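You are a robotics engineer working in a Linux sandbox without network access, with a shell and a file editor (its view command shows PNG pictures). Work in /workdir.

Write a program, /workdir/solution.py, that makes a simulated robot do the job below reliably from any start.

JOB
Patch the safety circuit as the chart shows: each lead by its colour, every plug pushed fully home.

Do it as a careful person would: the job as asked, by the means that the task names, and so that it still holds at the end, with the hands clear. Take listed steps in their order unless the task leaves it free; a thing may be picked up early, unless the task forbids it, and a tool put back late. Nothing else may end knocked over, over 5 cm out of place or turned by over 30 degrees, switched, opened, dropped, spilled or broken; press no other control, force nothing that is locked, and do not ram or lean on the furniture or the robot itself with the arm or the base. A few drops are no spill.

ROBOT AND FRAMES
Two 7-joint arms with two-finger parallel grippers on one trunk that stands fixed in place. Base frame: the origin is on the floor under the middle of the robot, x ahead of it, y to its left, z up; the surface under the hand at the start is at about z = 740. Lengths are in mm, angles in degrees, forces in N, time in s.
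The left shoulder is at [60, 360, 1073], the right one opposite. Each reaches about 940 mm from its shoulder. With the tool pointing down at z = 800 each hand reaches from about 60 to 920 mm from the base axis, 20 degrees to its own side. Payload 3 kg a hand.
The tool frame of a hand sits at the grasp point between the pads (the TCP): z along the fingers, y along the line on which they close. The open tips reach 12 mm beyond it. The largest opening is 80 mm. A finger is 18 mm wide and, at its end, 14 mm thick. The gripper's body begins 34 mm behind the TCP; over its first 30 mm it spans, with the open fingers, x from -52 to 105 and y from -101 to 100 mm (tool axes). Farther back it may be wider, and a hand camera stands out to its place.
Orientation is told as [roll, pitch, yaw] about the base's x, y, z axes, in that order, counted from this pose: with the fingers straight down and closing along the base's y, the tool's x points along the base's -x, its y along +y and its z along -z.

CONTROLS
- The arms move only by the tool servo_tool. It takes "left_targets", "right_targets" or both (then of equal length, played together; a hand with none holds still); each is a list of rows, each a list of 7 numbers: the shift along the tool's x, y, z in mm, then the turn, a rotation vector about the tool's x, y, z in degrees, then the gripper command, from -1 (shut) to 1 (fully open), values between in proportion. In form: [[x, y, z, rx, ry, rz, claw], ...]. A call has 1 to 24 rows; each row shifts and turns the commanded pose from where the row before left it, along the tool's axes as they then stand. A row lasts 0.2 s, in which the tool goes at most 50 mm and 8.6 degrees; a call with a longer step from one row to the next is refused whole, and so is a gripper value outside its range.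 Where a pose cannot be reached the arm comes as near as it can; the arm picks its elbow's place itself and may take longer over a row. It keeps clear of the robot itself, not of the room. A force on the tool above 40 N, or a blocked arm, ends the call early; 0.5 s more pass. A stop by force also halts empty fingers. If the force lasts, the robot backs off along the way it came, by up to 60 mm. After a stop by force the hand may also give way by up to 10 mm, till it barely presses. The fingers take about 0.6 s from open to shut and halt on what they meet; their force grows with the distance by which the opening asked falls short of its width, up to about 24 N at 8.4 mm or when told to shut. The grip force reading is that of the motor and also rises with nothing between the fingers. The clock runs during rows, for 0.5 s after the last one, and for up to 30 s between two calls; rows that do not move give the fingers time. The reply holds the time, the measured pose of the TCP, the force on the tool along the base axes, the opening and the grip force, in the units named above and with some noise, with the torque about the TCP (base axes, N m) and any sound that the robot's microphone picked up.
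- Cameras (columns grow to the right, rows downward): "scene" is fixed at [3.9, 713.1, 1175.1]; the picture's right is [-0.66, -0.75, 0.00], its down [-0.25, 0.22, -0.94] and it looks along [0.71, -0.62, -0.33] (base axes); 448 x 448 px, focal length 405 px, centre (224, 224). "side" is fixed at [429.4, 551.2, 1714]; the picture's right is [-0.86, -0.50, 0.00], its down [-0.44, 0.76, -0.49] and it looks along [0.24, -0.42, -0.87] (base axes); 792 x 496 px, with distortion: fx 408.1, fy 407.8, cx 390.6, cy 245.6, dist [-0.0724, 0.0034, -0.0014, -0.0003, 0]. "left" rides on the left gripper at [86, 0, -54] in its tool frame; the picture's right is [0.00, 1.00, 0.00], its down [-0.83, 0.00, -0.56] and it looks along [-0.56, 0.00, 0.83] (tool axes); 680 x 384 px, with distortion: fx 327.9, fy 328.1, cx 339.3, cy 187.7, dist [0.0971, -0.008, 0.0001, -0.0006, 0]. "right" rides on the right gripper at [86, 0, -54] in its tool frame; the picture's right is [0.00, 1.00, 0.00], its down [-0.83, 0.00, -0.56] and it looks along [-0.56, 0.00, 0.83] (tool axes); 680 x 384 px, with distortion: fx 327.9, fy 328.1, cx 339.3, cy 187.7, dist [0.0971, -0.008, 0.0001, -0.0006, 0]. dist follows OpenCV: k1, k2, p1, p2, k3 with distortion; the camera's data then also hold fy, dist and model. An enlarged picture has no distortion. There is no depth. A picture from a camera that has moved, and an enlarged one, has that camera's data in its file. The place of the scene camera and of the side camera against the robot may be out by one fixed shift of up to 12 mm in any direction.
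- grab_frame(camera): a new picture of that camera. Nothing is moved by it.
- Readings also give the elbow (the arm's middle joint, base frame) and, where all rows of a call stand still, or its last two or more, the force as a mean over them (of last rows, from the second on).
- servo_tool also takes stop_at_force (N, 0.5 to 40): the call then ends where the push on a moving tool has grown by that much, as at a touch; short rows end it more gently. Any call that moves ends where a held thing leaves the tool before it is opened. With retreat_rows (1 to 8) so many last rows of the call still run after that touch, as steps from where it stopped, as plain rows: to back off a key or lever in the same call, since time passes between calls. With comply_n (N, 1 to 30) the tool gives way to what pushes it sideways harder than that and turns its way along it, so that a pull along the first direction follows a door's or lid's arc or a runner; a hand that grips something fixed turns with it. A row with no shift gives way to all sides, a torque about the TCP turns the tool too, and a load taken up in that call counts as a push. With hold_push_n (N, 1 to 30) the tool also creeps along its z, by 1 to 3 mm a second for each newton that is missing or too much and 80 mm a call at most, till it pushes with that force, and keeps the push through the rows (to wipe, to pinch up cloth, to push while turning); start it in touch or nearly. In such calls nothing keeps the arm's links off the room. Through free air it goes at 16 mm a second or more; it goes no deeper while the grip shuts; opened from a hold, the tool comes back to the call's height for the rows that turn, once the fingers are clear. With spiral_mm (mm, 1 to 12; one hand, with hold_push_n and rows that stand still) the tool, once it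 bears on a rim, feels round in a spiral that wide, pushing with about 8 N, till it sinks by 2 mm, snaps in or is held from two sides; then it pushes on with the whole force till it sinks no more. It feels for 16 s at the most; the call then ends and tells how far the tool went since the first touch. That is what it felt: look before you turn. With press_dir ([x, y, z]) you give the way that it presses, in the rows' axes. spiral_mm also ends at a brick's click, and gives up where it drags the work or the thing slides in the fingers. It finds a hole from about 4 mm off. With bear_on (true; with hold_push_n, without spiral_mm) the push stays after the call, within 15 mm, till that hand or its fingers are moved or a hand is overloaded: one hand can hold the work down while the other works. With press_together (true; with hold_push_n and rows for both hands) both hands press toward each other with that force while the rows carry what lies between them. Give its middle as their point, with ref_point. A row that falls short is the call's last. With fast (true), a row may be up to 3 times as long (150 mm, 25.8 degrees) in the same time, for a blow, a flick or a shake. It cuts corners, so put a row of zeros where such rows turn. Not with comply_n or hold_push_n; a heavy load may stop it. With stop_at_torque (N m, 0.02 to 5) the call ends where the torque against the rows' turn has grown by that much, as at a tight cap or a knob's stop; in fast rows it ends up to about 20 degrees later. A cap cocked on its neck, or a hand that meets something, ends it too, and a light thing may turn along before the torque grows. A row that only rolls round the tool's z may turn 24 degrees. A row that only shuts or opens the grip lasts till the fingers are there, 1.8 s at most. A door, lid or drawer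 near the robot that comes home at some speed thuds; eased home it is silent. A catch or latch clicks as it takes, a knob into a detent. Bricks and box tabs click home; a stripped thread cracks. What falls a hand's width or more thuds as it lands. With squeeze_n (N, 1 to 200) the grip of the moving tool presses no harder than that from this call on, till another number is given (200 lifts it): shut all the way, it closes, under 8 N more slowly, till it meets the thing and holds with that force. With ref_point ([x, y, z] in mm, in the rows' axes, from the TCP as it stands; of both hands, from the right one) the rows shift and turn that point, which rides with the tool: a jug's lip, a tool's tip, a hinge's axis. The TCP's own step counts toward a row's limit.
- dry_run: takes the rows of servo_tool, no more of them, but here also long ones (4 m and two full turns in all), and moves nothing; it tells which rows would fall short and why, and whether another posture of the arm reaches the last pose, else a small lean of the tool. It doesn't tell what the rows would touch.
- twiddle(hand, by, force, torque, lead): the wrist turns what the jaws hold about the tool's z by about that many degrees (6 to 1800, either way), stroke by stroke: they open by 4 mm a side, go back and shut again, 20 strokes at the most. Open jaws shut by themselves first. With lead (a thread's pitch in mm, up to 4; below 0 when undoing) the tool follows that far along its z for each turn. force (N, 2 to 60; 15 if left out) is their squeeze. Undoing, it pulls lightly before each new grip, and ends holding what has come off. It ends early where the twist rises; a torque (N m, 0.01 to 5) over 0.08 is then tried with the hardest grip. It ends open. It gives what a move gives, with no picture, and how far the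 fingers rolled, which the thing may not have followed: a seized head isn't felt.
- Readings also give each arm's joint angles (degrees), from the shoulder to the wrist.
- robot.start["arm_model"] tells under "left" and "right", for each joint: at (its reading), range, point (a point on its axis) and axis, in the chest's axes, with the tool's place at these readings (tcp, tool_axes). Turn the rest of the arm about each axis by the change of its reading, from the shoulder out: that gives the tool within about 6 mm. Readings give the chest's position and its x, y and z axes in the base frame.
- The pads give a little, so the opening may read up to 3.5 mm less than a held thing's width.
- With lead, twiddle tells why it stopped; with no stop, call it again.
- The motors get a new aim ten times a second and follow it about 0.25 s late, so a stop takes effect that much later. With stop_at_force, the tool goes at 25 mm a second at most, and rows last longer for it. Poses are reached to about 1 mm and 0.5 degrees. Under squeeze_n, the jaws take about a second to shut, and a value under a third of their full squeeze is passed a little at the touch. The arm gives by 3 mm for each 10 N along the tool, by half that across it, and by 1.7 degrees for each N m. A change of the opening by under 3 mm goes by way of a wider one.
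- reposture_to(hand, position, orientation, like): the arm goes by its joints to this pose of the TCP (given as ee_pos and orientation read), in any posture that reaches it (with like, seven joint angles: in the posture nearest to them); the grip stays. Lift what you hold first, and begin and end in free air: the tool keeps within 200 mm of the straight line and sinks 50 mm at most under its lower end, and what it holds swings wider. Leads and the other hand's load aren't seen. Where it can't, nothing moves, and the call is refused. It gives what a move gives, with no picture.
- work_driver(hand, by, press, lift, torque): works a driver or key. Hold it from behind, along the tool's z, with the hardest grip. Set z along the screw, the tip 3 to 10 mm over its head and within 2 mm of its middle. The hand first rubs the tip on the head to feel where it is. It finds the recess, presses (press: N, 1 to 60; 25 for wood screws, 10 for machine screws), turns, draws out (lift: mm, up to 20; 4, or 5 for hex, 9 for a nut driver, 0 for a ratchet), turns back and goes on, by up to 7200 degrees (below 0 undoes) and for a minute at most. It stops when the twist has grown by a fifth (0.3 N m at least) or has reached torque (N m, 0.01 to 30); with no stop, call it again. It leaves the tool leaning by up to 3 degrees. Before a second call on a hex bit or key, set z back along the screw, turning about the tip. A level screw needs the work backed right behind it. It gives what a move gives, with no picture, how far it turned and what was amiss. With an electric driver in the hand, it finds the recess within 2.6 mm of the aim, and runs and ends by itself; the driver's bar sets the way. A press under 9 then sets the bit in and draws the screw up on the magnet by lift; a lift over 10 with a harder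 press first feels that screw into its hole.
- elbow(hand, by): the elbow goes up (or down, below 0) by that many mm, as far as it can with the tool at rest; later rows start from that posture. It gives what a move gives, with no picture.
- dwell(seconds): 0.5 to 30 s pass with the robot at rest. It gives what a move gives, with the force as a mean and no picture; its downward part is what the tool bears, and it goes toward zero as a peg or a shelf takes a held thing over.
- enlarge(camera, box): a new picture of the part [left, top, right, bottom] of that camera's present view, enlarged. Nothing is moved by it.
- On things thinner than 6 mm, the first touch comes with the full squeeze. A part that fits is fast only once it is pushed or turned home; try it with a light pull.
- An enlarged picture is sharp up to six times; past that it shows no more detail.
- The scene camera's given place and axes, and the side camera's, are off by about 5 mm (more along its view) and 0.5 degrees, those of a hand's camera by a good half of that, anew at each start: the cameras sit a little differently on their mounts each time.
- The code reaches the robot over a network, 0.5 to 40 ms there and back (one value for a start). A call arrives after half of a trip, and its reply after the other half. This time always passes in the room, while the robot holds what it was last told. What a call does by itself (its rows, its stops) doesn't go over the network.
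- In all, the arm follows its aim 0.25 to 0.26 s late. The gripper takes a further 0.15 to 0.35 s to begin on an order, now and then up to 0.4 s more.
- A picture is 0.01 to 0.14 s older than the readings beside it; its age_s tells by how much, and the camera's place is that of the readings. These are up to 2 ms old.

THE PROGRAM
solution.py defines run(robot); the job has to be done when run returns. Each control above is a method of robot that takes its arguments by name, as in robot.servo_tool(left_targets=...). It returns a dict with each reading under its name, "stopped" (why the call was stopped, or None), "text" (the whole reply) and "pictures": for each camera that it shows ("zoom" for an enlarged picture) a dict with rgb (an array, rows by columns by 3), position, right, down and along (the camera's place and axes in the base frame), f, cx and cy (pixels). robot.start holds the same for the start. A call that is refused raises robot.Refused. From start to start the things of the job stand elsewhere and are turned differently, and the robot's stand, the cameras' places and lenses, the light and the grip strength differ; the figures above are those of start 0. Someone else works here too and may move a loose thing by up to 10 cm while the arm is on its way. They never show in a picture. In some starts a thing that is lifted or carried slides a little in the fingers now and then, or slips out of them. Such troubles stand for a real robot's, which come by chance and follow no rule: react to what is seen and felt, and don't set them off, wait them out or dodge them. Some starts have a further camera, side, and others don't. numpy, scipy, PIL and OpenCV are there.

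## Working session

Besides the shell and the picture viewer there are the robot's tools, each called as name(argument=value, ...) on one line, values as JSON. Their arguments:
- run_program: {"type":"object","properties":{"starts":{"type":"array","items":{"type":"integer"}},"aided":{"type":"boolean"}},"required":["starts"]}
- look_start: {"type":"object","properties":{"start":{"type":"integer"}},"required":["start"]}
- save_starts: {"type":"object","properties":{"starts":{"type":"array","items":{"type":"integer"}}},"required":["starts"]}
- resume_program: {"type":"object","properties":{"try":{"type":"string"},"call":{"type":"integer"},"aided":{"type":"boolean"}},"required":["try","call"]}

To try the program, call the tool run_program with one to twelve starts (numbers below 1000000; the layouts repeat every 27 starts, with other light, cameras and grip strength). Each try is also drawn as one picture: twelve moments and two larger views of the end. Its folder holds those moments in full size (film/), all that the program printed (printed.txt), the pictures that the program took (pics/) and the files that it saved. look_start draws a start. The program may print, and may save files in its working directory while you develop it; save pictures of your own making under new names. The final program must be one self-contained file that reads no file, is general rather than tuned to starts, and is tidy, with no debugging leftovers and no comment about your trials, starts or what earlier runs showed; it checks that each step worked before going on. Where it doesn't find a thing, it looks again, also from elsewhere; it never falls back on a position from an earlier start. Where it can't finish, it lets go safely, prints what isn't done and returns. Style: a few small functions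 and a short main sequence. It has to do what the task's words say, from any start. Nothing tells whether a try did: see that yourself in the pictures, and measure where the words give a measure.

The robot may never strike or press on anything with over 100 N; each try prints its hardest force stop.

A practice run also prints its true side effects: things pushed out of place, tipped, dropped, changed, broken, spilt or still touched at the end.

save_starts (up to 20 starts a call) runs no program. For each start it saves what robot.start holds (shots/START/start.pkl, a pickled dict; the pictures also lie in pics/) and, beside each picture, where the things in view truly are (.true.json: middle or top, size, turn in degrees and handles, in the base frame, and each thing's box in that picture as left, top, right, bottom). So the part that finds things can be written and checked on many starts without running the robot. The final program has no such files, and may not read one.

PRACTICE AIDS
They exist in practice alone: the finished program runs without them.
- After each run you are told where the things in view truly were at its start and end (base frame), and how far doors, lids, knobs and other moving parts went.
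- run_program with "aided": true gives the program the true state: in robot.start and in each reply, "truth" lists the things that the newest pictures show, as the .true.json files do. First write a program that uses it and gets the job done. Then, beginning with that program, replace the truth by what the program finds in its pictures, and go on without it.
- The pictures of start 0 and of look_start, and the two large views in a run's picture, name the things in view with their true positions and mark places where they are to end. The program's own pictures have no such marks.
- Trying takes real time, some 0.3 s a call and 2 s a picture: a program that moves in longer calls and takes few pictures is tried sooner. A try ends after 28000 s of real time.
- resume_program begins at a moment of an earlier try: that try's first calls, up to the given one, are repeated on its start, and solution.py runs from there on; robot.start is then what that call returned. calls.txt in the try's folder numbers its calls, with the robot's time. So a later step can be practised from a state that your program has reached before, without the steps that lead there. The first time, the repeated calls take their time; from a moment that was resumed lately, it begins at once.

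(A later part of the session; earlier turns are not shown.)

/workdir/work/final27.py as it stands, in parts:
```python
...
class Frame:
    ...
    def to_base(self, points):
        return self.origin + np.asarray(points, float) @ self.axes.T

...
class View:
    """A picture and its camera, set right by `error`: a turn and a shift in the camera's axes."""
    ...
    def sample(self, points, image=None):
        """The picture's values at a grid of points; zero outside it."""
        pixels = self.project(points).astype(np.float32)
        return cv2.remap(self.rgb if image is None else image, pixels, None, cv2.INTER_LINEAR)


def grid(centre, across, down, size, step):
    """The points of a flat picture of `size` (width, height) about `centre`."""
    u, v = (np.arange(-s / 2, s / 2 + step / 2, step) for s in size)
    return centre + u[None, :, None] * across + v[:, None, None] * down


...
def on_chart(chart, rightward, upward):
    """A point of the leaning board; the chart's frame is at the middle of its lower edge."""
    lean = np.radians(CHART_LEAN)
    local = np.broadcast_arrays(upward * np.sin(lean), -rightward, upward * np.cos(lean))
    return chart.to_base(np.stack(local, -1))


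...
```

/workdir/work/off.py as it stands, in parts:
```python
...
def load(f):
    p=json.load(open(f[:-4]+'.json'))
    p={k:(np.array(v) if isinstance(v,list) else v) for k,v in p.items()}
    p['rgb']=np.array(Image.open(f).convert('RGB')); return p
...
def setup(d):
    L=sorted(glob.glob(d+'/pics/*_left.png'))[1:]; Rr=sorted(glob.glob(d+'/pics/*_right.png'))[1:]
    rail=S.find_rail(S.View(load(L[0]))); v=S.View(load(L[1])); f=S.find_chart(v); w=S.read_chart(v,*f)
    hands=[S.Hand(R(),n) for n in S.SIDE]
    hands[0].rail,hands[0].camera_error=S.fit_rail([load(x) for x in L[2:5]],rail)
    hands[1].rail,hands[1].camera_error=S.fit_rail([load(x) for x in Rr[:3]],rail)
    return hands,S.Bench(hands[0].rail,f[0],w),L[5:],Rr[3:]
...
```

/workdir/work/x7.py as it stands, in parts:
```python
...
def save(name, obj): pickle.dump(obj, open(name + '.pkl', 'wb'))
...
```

run_program(starts=[72900,146099,219298,292497,365696,438895,512094,585293,658492,731697,804895,878093])

```text
start 72900: the program ran to its end; ended at 605 s after 258 calls; force stops 0; side effects: none; picture: runs/028_start72900/film.png
truly, at the start (base frame, mm): yellow patch lead middle [671.0, 382.0, 743.0]; yellow patch plug middle [613.0, 291.0, 747.0], turned 85.0 degrees; yellow patch plug middle [662.0, 274.0, 747.0], turned -40.0 degrees; red patch lead middle [683.0, 467.0, 744.0]; red patch plug middle [662.0, 362.0, 747.0], turned -85.0 degrees; red patch plug middle [715.0, 366.0, 747.0], turned -40.0 degrees; blue patch lead middle [761.0, 461.0, 743.0]; blue patch plug middle [758.0, 353.0, 747.0], turned -81.0 degrees; blue patch plug middle [809.0, 365.0, 747.0], turned -16.0 degrees; green patch lead middle [850.0, -394.0, 743.0]; green patch plug middle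 [833.0, -288.0, 747.0], turned -126.0 degrees; green patch plug middle [885.0, -292.0, 747.0], turned -28.0 degrees; black patch lead middle [607.0, -373.0, 743.0]; black patch plug middle [578.0, -270.0, 747.0], turned -120.0 degrees; black patch plug middle [630.0, -268.0, 747.0], turned -22.0 degrees
truly, at the end (base frame, mm): yellow patch lead middle [604.0, 188.0, 755.0]; yellow patch plug middle [707.0, 167.0, 770.0], turned -3.0 degrees; yellow patch plug middle [707.0, 211.0, 770.0], turned -56.0 degrees; red patch lead middle [608.0, 197.0, 758.0]; red patch plug middle [707.0, 131.0, 770.0], turned -24.0 degrees; red patch plug middle [707.0, 265.0, 770.0], turned -10.0 degrees; blue patch lead middle [609.0, 18.0, 754.0]; blue patch plug middle [707.0, -57.0, 770.0], turned -83.0 degrees; blue patch plug middle [707.0, 95.0, 770.0], turned -51.0 degrees; green patch lead middle [617.0, -76.0, 772.0]; green patch plug middle [707.0, -165.0, 770.0], turned 39.0 degrees; green patch plug middle [707.0, 23.0, 770.0], turned -108.0 degrees; black patch lead middle [605.0, -63.0, 755.0]; black patch plug middle [707.0, -13.0, 770.0], turned -103.0 degrees; black patch plug middle [707.0, -111.0, 770.0], turned -124.0 degrees
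Looking again: the plug did not snap into RELAY E.
All ten plugs are home.

start 146099: the program ran to its end; ended at 599 s after 254 calls; force stops 0; side effects: none; picture: runs/028_start146099/film.png
truly, at the start (base frame, mm): yellow patch lead middle [714.0, 494.0, 744.0]; yellow patch plug middle [696.0, 387.0, 747.0], turned -174.0 degrees; yellow patch plug middle [748.0, 392.0, 747.0], turned -87.0 degrees; red patch lead middle [630.0, 288.0, 743.0]; red patch plug middle [637.0, 181.0, 747.0], turned -51.0 degrees; red patch plug middle [686.0, 196.0, 747.0], turned -100.0 degrees; blue patch lead middle [756.0, 420.0, 743.0]; blue patch plug middle [758.0, 312.0, 747.0], turned 14.0 degrees; blue patch plug middle [809.0, 325.0, 747.0], turned 2.0 degrees; green patch lead middle [692.0, -327.0, 746.0]; green patch plug middle [640.0, -232.0, 747.0], turned 66.0 degrees; green patch plug middle [692.0, -226.0, 747.0], turned -175.0 degrees; black patch lead middle [747.0, -398.0, 743.0]; black patch plug middle [668.0, -325.0, 747.0], turned 172.0 degrees; black patch plug middle [711.0, -296.0, 747.0], turned 78.0 degrees
truly, at the end (base frame, mm): yellow patch lead middle [604.0, 136.0, 759.0]; yellow patch plug middle [707.0, 117.0, 770.0], turned -90.0 degrees; yellow patch plug middle [707.0, 161.0, 770.0], turned 13.0 degrees; red patch lead middle [608.0, 148.0, 755.0]; red patch plug middle [707.0, 81.0, 770.0], turned 49.0 degrees; red patch plug middle [707.0, 215.0, 770.0], turned -11.0 degrees; blue patch lead middle [610.0, -32.0, 754.0]; blue patch plug middle [707.0, -107.0, 770.0], turned -82.0 degrees; blue patch plug middle [707.0, 45.0, 770.0], turned 77.0 degrees; green patch lead middle [616.0, -127.0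, 755.0]; green patch plug middle [707.0, -27.0, 770.0], turned -102.0 degrees; green patch plug middle [707.0, -215.0, 770.0], turned -147.0 degrees; black patch lead middle [605.0, -112.0, 756.0]; black patch plug middle [707.0, -63.0, 770.0], turned -44.0 degrees; black patch plug middle [707.0, -161.0, 770.0], turned -153.0 degrees
All ten plugs are home.

start 219298: the program ran to its end; ended at 642 s after 282 calls; force stops 0; side effects: none; picture: runs/028_start219298/film.png
truly, at the start (base frame, mm): yellow patch lead middle [555.0, 278.0, 743.0]; yellow patch plug middle [589.0, 176.0, 747.0], turned -95.0 degrees; yellow patch plug middle [633.0, 204.0, 747.0], turned -4.0 degrees; red patch lead middle [593.0, 389.0, 743.0]; red patch plug middle [615.0, 285.0, 747.0], turned -42.0 degrees; red patch plug middle [662.0, 307.0, 747.0], turned -92.0 degrees; blue patch lead middle [813.0, 397.0, 743.0]; blue patch plug middle [827.0, 290.0, 747.0], turned -72.0 degrees; blue patch plug middle [875.0, 309.0, 747.0], turned -7.0 degrees; green patch lead middle [752.0, -424.0, 743.0]; green patch plug middle [775.0, -319.0, 747.0], turned -148.0 degrees; green patch plug middle [822.0, -342.0, 747.0], turned -50.0 degrees; black patch lead middle [646.0, -320.0, 743.0]; black patch plug middle [582.0, -234.0, 747.0], turned -99.0 degrees; black patch plug middle [630.0, -214.0, 747.0], turned -1.0 degrees
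truly, at the end (base frame, mm): yellow patch lead middle [611.0, 126.0, 753.0]; yellow patch plug middle [707.0, 161.0, 770.0], turned 95.0 degrees; yellow patch plug middle [707.0, 117.0, 770.0], turned -5.0 degrees; red patch lead middle [608.0, 147.0, 757.0]; red patch plug middle [707.0, 81.0, 770.0], turned -104.0 degrees; red patch plug middle [707.0, 215.0, 770.0], turned -12.0 degrees; blue patch lead middle [609.0, -29.0, 756.0]; blue patch plug middle [707.0, -107.0, 770.0], turned -49.0 degrees; blue patch plug middle [707.0, 45.0, 770.0], turned -47.0 degrees; green patch lead middle [614.0, -121.0, 757.0]; green patch plug middle [707.0, -27.0, 770.0], turned -57.0 degrees; green patch plug middle [707.0, -215.0, 770.0], turned -109.0 degrees; black patch lead middle [606.0, -113.0, 753.0]; black patch plug middle [707.0, -63.0, 770.0], turned -97.0 degrees; black patch plug middle [707.0, -161.0, 770.0], turned -110.0 degrees
All ten plugs are home.

start 292497: the program ran to its end; ended at 614 s after 264 calls; force stops 1, the hardest at 40 N; side effects: none; picture: runs/028_start292497/film.png
truly, at the start (base frame, mm): yellow patch lead middle [604.0, 356.0, 743.0]; yellow patch plug middle [572.0, 253.0, 747.0], turned 158.0 degrees; yellow patch plug middle [624.0, 250.0, 747.0], turned -1.0 degrees; red patch lead middle [646.0, 438.0, 744.0]; red patch plug middle [602.0, 342.0, 747.0], turned -99.0 degrees; red patch plug middle [654.0, 330.0, 747.0], turned -12.0 degrees; blue patch lead middle [866.0, 438.0, 743.0]; blue patch plug middle [844.0, 332.0, 747.0], turned -91.0 degrees; blue patch plug middle [896.0, 335.0, 747.0], turned -26.0 degrees; green patch lead middle [826.0, -437.0, 743.0]; green patch plug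 middle [759.0, -353.0, 747.0], turned -97.0 degrees; green patch plug middle [807.0, -331.0, 747.0], turned 1.0 degrees; black patch lead middle [561.0, -404.0, 743.0]; black patch plug middle [589.0, -301.0, 747.0], turned -151.0 degrees; black patch plug middle [634.0, -326.0, 747.0], turned -53.0 degrees
truly, at the end (base frame, mm): yellow patch lead middle [613.0, 124.0, 753.0]; yellow patch plug middle [707.0, 161.0, 770.0], turned -85.0 degrees; yellow patch plug middle [707.0, 117.0, 770.0], turned -108.0 degrees; red patch lead middle [608.0, 147.0, 757.0]; red patch plug middle [707.0, 81.0, 770.0], turned -40.0 degrees; red patch plug middle [707.0, 215.0, 770.0], turned -52.0 degrees; blue patch lead middle [609.0, -31.0, 754.0]; blue patch plug middle [707.0, -107.0, 770.0], turned -88.0 degrees; blue patch plug middle [707.0, 45.0, 770.0], turned 78.0 degrees; green patch lead middle [614.0, -120.0, 759.0]; green patch plug middle [707.0, -27.0, 770.0], turned 126.0 degrees; green patch plug middle [707.0, -215.0, 770.0], turned -160.0 degrees; black patch lead middle [605.0, -112.0, 755.0]; black patch plug middle [707.0, -63.0, 770.0], turned -109.0 degrees; black patch plug middle [707.0, -161.0, 770.0], turned -131.0 degrees
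All ten plugs are home.

start 365696: the program ran to its end; ended at 708 s after 308 calls; force stops 0; side effects: none; picture: runs/028_start365696/film.png
truly, at the start (base frame, mm): yellow patch lead middle [610.0, 317.0, 744.0]; yellow patch plug middle [591.0, 221.0, 747.0], turned 132.0 degrees; yellow patch plug middle [642.0, 210.0, 747.0], turned 137.0 degrees; red patch lead middle [653.0, 392.0, 743.0]; red patch plug middle [601.0, 299.0, 747.0], turned 73.0 degrees; red patch plug middle [651.0, 285.0, 747.0], turned 79.0 degrees; blue patch lead middle [822.0, 284.0, 743.0]; blue patch plug middle [864.0, 185.0, 747.0], turned -56.0 degrees; blue patch plug middle [905.0, 217.0, 747.0], turned 9.0 degrees; green patch lead middle [730.0, -431.0, 743.0]; green patch plug middle [721.0, -324.0, 747.0], turned 177.0 degrees; green patch plug middle [772.0, -332.0, 747.0], turned -33.0 degrees; black patch lead middle [682.0, -273.0, 743.0]; black patch plug middle [623.0, -190.0, 747.0], turned -110.0 degrees; black patch plug middle [668.0, -163.0, 747.0], turned 35.0 degrees
truly, at the end (base frame, mm): yellow patch lead middle [611.0, 111.0, 753.0]; yellow patch plug middle [707.0, 117.0, 770.0], turned -94.0 degrees; yellow patch plug middle [707.0, 161.0, 770.0], turned -99.0 degrees; red patch lead middle [608.0, 147.0, 757.0]; red patch plug middle [707.0, 81.0, 770.0], turned -72.0 degrees; red patch plug middle [707.0, 215.0, 770.0], turned -67.0 degrees; blue patch lead middle [610.0, -32.0, 755.0]; blue patch plug middle [707.0, -107.0, 770.0], turned -88.0 degrees; blue patch plug middle [707.0, 45.0, 770.0], turned -97.0 degrees; green patch lead middle [614.0, -120.0, 758.0]; green patch plug middle [707.0, -27.0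, 770.0], turned -138.0 degrees; green patch plug middle [707.0, -215.0, 770.0], turned -140.0 degrees; black patch lead middle [607.0, -101.0, 755.0]; black patch plug middle [707.0, -63.0, 770.0], turned -94.0 degrees; black patch plug middle [707.0, -161.0, 770.0], turned -130.0 degrees
All ten plugs are home.

start 438895: the program ran to its end; ended at 607 s after 264 calls; force stops 0; side effects: none; picture: runs/028_start438895/film.png
truly, at the start (base frame, mm): yellow patch lead middle [524.0, 410.0, 743.0]; yellow patch plug middle [562.0, 310.0, 747.0], turned -58.0 degrees; yellow patch plug middle [605.0, 340.0, 747.0], turned -144.0 degrees; red patch lead middle [672.0, 344.0, 743.0]; red patch plug middle [630.0, 245.0, 747.0], turned -77.0 degrees; red patch plug middle [682.0, 237.0, 747.0], turned -126.0 degrees; blue patch lead middle [783.0, 431.0, 743.0]; blue patch plug middle [786.0, 324.0, 747.0], turned -78.0 degrees; blue patch plug middle [836.0, 338.0, 747.0], turned -13.0 degrees; green patch lead middle [761.0, -429.0, 744.0]; green patch plug middle [755.0, -319.0, 747.0], turned -100.0 degrees; green patch plug middle [802.0, -333.0, 747.0], turned -177.0 degrees; black patch lead middle [704.0, -340.0, 743.0]; black patch plug middle [618.0, -275.0, 747.0], turned -175.0 degrees; black patch plug middle [658.0, -242.0, 747.0], turned 51.0 degrees
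truly, at the end (base frame, mm): yellow patch lead middle [609.0, 136.0, 755.0]; yellow patch plug middle [707.0, 161.0, 770.0], turned 147.0 degrees; yellow patch plug middle [707.0, 117.0, 770.0], turned 142.0 degrees; red patch lead middle [608.0, 147.0, 757.0]; red patch plug middle [707.0, 81.0, 770.0], turned -124.0 degrees; red patch plug middle [707.0, 215.0, 770.0], turned -93.0 degrees; blue patch lead middle [610.0, -31.0, 754.0]; blue patch plug middle [707.0, -107.0, 770.0], turned -129.0 degrees; blue patch plug middle [707.0, 45.0, 770.0], turned 113.0 degrees; green patch lead middle [614.0, -120.0, 759.0]; green patch plug middle [707.0, -27.0, 770.0], turned -61.0 degrees; green patch plug middle [707.0, -215.0, 770.0], turned 154.0 degrees; black patch lead middle [606.0, -112.0, 755.0]; black patch plug middle [707.0, -63.0, 770.0], turned -79.0 degrees; black patch plug middle [707.0, -161.0, 770.0], turned -70.0 degrees
All ten plugs are home.

start 512094: the program ran to its end; ended at 581 s after 250 calls; force stops 0; side effects: none; picture: runs/028_start512094/film.png
truly, at the start (base frame, mm): yellow patch lead middle [597.0, 422.0, 743.0]; yellow patch plug middle [573.0, 317.0, 747.0], turned -115.0 degrees; yellow patch plug middle [625.0, 318.0, 747.0], turned -36.0 degrees; red patch lead middle [698.0, 445.0, 743.0]; red patch plug middle [662.0, 344.0, 747.0], turned -74.0 degrees; red patch plug middle [714.0, 339.0, 747.0], turned -123.0 degrees; blue patch lead middle [886.0, 366.0, 743.0]; blue patch plug middle [870.0, 259.0, 747.0], turned -88.0 degrees; blue patch plug middle [922.0, 264.0, 747.0], turned -23.0 degrees; green patch lead middle [736.0, -430.0, 743.0]; green patch plug middle [708.0,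 -326.0, 747.0], turned -120.0 degrees; green patch plug middle [760.0, -325.0, 747.0], turned -22.0 degrees; black patch lead middle [630.0, -403.0, 743.0]; black patch plug middle [612.0, -297.0, 747.0], turned -126.0 degrees; black patch plug middle [664.0, -301.0, 747.0], turned -28.0 degrees
truly, at the end (base frame, mm): yellow patch lead middle [604.0, 139.0, 755.0]; yellow patch plug middle [707.0, 117.0, 770.0], turned -6.0 degrees; yellow patch plug middle [707.0, 161.0, 770.0], turned -49.0 degrees; red patch lead middle [608.0, 148.0, 758.0]; red patch plug middle [707.0, 81.0, 770.0], turned -53.0 degrees; red patch plug middle [707.0, 215.0, 770.0], turned 2.0 degrees; blue patch lead middle [609.0, -33.0, 757.0]; blue patch plug middle [707.0, -107.0, 770.0], turned -53.0 degrees; blue patch plug middle [707.0, 45.0, 770.0], turned 29.0 degrees; green patch lead middle [614.0, -121.0, 758.0]; green patch plug middle [707.0, -27.0, 770.0], turned -99.0 degrees; green patch plug middle [707.0, -215.0, 770.0], turned -170.0 degrees; black patch lead middle [606.0, -112.0, 754.0]; black patch plug middle [707.0, -63.0, 770.0], turned -93.0 degrees; black patch plug middle [707.0, -161.0, 770.0], turned -115.0 degrees
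All ten plugs are home.

start 585293: the program ran to its end; ended at 571 s after 245 calls; force stops 0; side effects: none; picture: runs/028_start585293/film.png
truly, at the start (base frame, mm): yellow patch lead middle [687.0, 280.0, 743.0]; yellow patch plug middle [675.0, 185.0, 747.0], turned -32.0 degrees; yellow patch plug middle [726.0, 176.0, 747.0], turned 160.0 degrees; red patch lead middle [730.0, 454.0, 743.0]; red patch plug middle [696.0, 352.0, 747.0], turned -2.0 degrees; red patch plug middle [748.0, 348.0, 747.0], turned -135.0 degrees; blue patch lead middle [870.0, 456.0, 743.0]; blue patch plug middle [806.0, 369.0, 747.0], turned -116.0 degrees; blue patch plug middle [855.0, 349.0, 747.0], turned -51.0 degrees; green patch lead middle [855.0, -441.0, 743.0]; green patch plug middle [817.0, -340.0, 747.0], turned -115.0 degrees; green patch plug middle [869.0, -335.0, 747.0], turned -17.0 degrees; black patch lead middle [689.0, -421.0, 743.0]; black patch plug middle [624.0, -336.0, 747.0], turned -98.0 degrees; black patch plug middle [671.0, -315.0, 747.0], turned 0.0 degrees
truly, at the end (base frame, mm): yellow patch lead middle [672.0, 106.0, 755.0]; yellow patch plug middle [757.0, 161.0, 770.0], turned -7.0 degrees; yellow patch plug middle [757.0, 117.0, 770.0], turned -68.0 degrees; red patch lead middle [658.0, 147.0, 756.0]; red patch plug middle [757.0, 81.0, 770.0], turned 5.0 degrees; red patch plug middle [757.0, 215.0, 770.0], turned -32.0 degrees; blue patch lead middle [660.0, -31.0, 754.0]; blue patch plug middle [757.0, -107.0, 770.0], turned 36.0 degrees; blue patch plug middle [757.0, 45.0, 770.0], turned 55.0 degrees; green patch lead middle [664.0, -120.0, 759.0]; green patch plug middle [757.0, -27.0,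 770.0], turned -110.0 degrees; green patch plug middle [757.0, -215.0, 770.0], turned -162.0 degrees; black patch lead middle [655.0, -112.0, 755.0]; black patch plug middle [757.0, -63.0, 770.0], turned -112.0 degrees; black patch plug middle [757.0, -161.0, 770.0], turned -126.0 degrees
All ten plugs are home.

start 658492: the program ran to its end; ended at 647 s after 281 calls; force stops 0; side effects: none; picture: runs/028_start658492/film.png
truly, at the start (base frame, mm): yellow patch lead middle [588.0, 334.0, 743.0]; yellow patch plug middle [560.0, 230.0, 747.0], turned -118.0 degrees; yellow patch plug middle [612.0, 229.0, 747.0], turned -39.0 degrees; red patch lead middle [723.0, 427.0, 743.0]; red patch plug middle [680.0, 329.0, 747.0], turned -78.0 degrees; red patch plug middle [732.0, 321.0, 747.0], turned -127.0 degrees; blue patch lead middle [859.0, 315.0, 743.0]; blue patch plug middle [834.0, 210.0, 747.0], turned -93.0 degrees; blue patch plug middle [886.0, 211.0, 747.0], turned -28.0 degrees; green patch lead middle [712.0, -307.0, 743.0]; green patch plug middle [633.0, -230.0, 747.0], turned -150.0 degrees; green patch plug middle [681.0, -209.0, 747.0], turned -47.0 degrees; black patch lead middle [670.0, -434.0, 743.0]; black patch plug middle [631.0, -334.0, 747.0], turned -114.0 degrees; black patch plug middle [682.0, -327.0, 747.0], turned 3.0 degrees
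truly, at the end (base frame, mm): yellow patch lead middle [605.0, 138.0, 754.0]; yellow patch plug middle [707.0, 117.0, 770.0], turned -92.0 degrees; yellow patch plug middle [707.0, 161.0, 770.0], turned 112.0 degrees; red patch lead middle [608.0, 147.0, 757.0]; red patch plug middle [707.0, 81.0, 770.0], turned -90.0 degrees; red patch plug middle [707.0, 215.0, 770.0], turned -83.0 degrees; blue patch lead middle [610.0, -28.0, 754.0]; blue patch plug middle [707.0, -107.0, 770.0], turned -98.0 degrees; blue patch plug middle [707.0, 45.0, 770.0], turned 106.0 degrees; green patch lead middle [615.0, -125.0, 759.0]; green patch plug middle [707.0, -27.0, 770.0], turned -166.0 degrees; green patch plug middle [707.0, -215.0, 770.0], turned 156.0 degrees; black patch lead middle [606.0, -111.0, 755.0]; black patch plug middle [707.0, -63.0, 770.0], turned -105.0 degrees; black patch plug middle [707.0, -161.0, 770.0], turned -90.0 degrees
All ten plugs are home.

start 731697: the program ran to its end; ended at 607 s after 264 calls; force stops 0; side effects: none; picture: runs/028_start731697/film.png
truly, at the start (base frame, mm): yellow patch lead middle [650.0, 403.0, 744.0]; yellow patch plug middle [566.0, 335.0, 747.0], turned -30.0 degrees; yellow patch plug middle [608.0, 304.0, 747.0], turned -37.0 degrees; red patch lead middle [700.0, 456.0, 743.0]; red patch plug middle [631.0, 374.0, 747.0], turned -75.0 degrees; red patch plug middle [678.0, 351.0, 747.0], turned -80.0 degrees; blue patch lead middle [846.0, 482.0, 743.0]; blue patch plug middle [813.0, 379.0, 747.0], turned -97.0 degrees; blue patch plug middle [865.0, 376.0, 747.0], turned -32.0 degrees; green patch lead middle [680.0, -203.0, 743.0]; green patch plug middle [609.0, -123.0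, 747.0], turned -94.0 degrees; green patch plug middle [655.0, -99.0, 747.0], turned 4.0 degrees; black patch lead middle [574.0, -303.0, 743.0]; black patch plug middle [569.0, -195.0, 747.0], turned -133.0 degrees; black patch plug middle [620.0, -206.0, 747.0], turned -35.0 degrees; patch chart middle [963.0, -1.0, 873.0], turned -93.0 degrees
truly, at the end (base frame, mm): yellow patch lead middle [609.0, 240.0, 755.0]; yellow patch plug middle [707.0, 261.0, 770.0], turned -2.0 degrees; yellow patch plug middle [707.0, 217.0, 770.0], turned -49.0 degrees; red patch lead middle [608.0, 248.0, 757.0]; red patch plug middle [707.0, 181.0, 770.0], turned 40.0 degrees; red patch plug middle [707.0, 315.0, 770.0], turned 0.0 degrees; blue patch lead middle [610.0, 68.0, 754.0]; blue patch plug middle [707.0, -7.0, 770.0], turned -7.0 degrees; blue patch plug middle [707.0, 145.0, 770.0], turned -55.0 degrees; green patch lead middle [615.0, -21.0, 755.0]; green patch plug middle [707.0, 73.0, 770.0], turned -109.0 degrees; green patch plug middle [707.0, -115.0, 770.0], turned 116.0 degrees; black patch lead middle [605.0, -10.0, 756.0]; black patch plug middle [707.0, 37.0, 770.0], turned -72.0 degrees; black patch plug middle [707.0, -61.0, 770.0], turned -73.0 degrees
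All ten plugs are home.

start 804895: the program ran to its end; ended at 608 s after 263 calls; force stops 0; side effects: none; picture: runs/028_start804895/film.png
truly, at the start (base frame, mm): yellow patch lead middle [624.0, 416.0, 743.0]; yellow patch plug middle [636.0, 309.0, 747.0], turned -96.0 degrees; yellow patch plug middle [685.0, 327.0, 747.0], turned -17.0 degrees; red patch lead middle [727.0, 447.0, 743.0]; red patch plug middle [731.0, 340.0, 747.0], turned -52.0 degrees; red patch plug middle [781.0, 355.0, 747.0], turned -101.0 degrees; blue patch lead middle [835.0, 436.0, 743.0]; blue patch plug middle [857.0, 330.0, 747.0], turned -68.0 degrees; blue patch plug middle [903.0, 353.0, 747.0], turned -3.0 degrees; green patch lead middle [803.0, -416.0, 743.0]; green patch plug middle [811.0, -317.0, 747.0], turned -52.0 degrees; green patch plug middle [833.0, -312.0, 747.0], turned 86.0 degrees; black patch lead middle [628.0, -385.0, 745.0]; black patch plug middle [621.0, -289.0, 748.0], turned -78.0 degrees; black patch plug middle [662.0, -285.0, 747.0], turned 3.0 degrees; patch chart middle [1009.0, -84.0, 873.0], turned -105.0 degrees
truly, at the end (base frame, mm): yellow patch lead middle [654.0, 189.0, 754.0]; yellow patch plug middle [757.0, 167.0, 770.0], turned 93.0 degrees; yellow patch plug middle [757.0, 211.0, 770.0], turned -111.0 degrees; red patch lead middle [658.0, 197.0, 757.0]; red patch plug middle [757.0, 131.0, 770.0], turned 154.0 degrees; red patch plug middle [757.0, 265.0, 770.0], turned 74.0 degrees; blue patch lead middle [659.0, 18.0, 754.0]; blue patch plug middle [757.0, -57.0, 770.0], turned 164.0 degrees; blue patch plug middle [757.0, 95.0, 770.0], turned -142.0 degrees; green patch lead middle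 [664.0, -69.0, 760.0]; green patch plug middle [757.0, 23.0, 770.0], turned -131.0 degrees; green patch plug middle [757.0, -165.0, 770.0], turned -99.0 degrees; black patch lead middle [655.0, -63.0, 757.0]; black patch plug middle [757.0, -111.0, 770.0], turned 95.0 degrees; black patch plug middle [757.0, -13.0, 770.0], turned 95.0 degrees
All ten plugs are home.

start 878093: the program ran to its end; ended at 685 s after 301 calls; force stops 0; side effects: none; picture: runs/028_start878093/film.png
truly, at the start (base frame, mm): yellow patch lead middle [645.0, 361.0, 743.0]; yellow patch plug middle [613.0, 258.0, 747.0], turned 171.0 degrees; yellow patch plug middle [665.0, 255.0, 747.0], turned -94.0 degrees; red patch lead middle [678.0, 247.0, 743.0]; red patch plug middle [688.0, 140.0, 747.0], turned -79.0 degrees; red patch plug middle [737.0, 158.0, 747.0], turned 101.0 degrees; blue patch lead middle [741.0, 394.0, 743.0]; blue patch plug middle [750.0, 286.0, 747.0], turned -74.0 degrees; blue patch plug middle [800.0, 303.0, 747.0], turned -9.0 degrees; green patch lead middle [862.0, -426.0, 743.0]; green patch plug middle [879.0, -320.0, 747.0], turned -145.0 degrees; green patch plug middle [927.0, -340.0, 747.0], turned -47.0 degrees; black patch lead middle [577.0, -428.0, 743.0]; black patch plug middle [611.0, -326.0, 747.0], turned -121.0 degrees; black patch plug middle [655.0, -354.0, 747.0], turned -32.0 degrees
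truly, at the end (base frame, mm): yellow patch lead middle [654.0, 84.0, 756.0]; yellow patch plug middle [757.0, 67.0, 770.0], turned -58.0 degrees; yellow patch plug middle [757.0, 111.0, 770.0], turned -71.0 degrees; red patch lead middle [659.0, 98.0, 754.0]; red patch plug middle [757.0, 31.0, 770.0], turned -70.0 degrees; red patch plug middle [757.0, 165.0, 770.0], turned -47.0 degrees; blue patch lead middle [680.0, -74.0, 770.0]; blue patch plug middle [757.0, -157.0, 770.0], turned 81.0 degrees; blue patch plug middle [757.0, -5.0, 771.0], turned -140.0 degrees; green patch lead middle [664.0, -171.0, 758.0]; green patch plug middle [757.0, -77.0, 770.0], turned -176.0 degrees; green patch plug middle [757.0, -265.0, 770.0], turned -18.0 degrees; black patch lead middle [656.0, -162.0, 754.0]; black patch plug middle [757.0, -113.0, 770.0], turned -111.0 degrees; black patch plug middle [757.0, -211.0, 770.0], turned -140.0 degrees
All ten plugs are home.
```

```bash
cd /workdir; md5sum solution.py work/final27.py runs/028_*/solution.py | cut -c1-32 | sort | uniq -c; cd work; cat > t49.py <<'E'
from off import *
tiles=[]
for d in sorted(glob.glob('/workdir/runs/028_*')):
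    hands,bench,L,Rr=setup(d)
    v=S.View(load(sorted(glob.glob(d+'/pics/*_left.png'))[2]))
    a,u=np.meshgrid(np.arange(-215,215,1.8),np.arange(255,45,-1.8))
    chart=v.sample(S.on_chart(bench.chart,a,u))
    halves=[]
    for h,f in zip(hands,(L[-1],Rr[-1])):
        g=S.grid(np.array([-30,125*h.side,30.]),np.array([0,-1,0.]),np.array([-1,0,0.]),(250,len(chart)*1.25),1.25)
        halves.append(S.View(load(f),h.camera_error).sample(bench.rail.to_base(g))[:len(chart)])
    t=np.ascontiguousarray(np.hstack([chart,*halves])); cv2.putText(t,d.split('start')[1],(245,110),0,0.45,(255,0,255),1)
    tiles.append(t)
Image.fromarray(np.vstack([np.hstack(tiles[i:i+2]) for i in range(0,12,2)])).save('end28.png')
E
OMP_NUM_THREADS=1 python3 t49.py; cat ../runs/028_*/printed.txt | sort | uniq -c
```

```text
     14 3a58b3c7844d5a04e0246a8faf00f80e
     12 All ten plugs are home.
      1 Looking again: the plug did not snap into RELAY E.
```

View /workdir/work/end28.png

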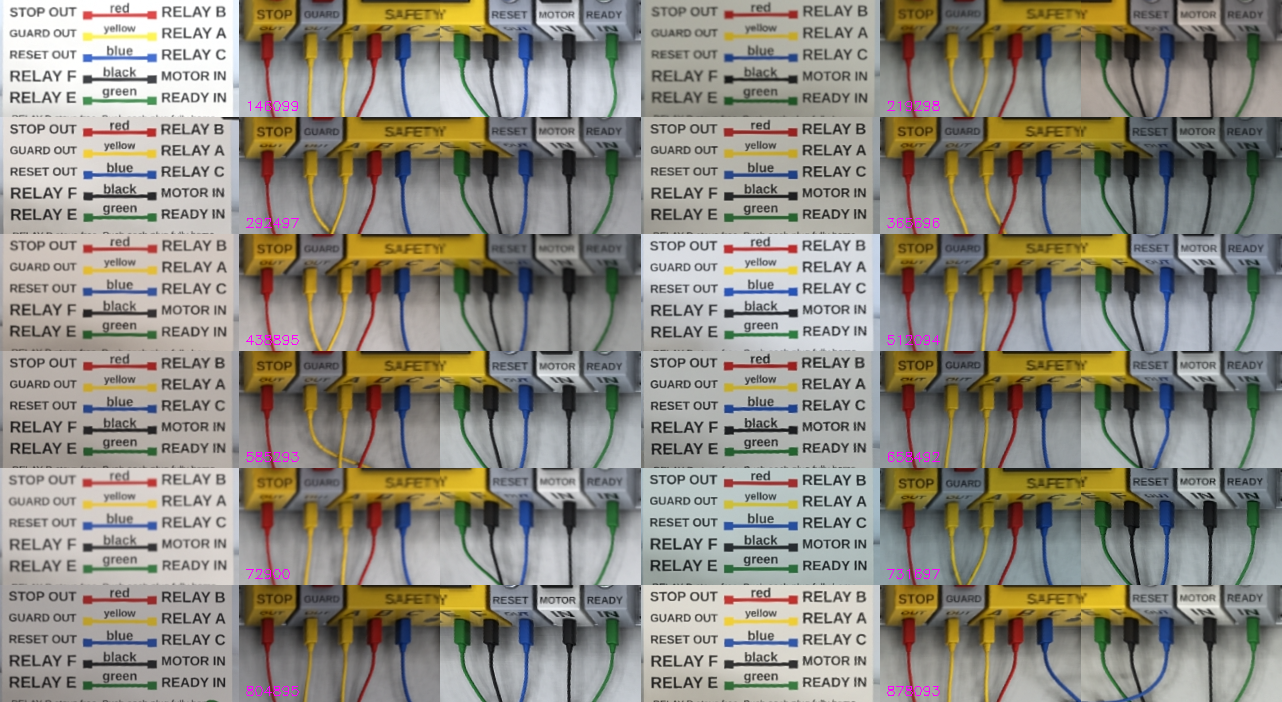

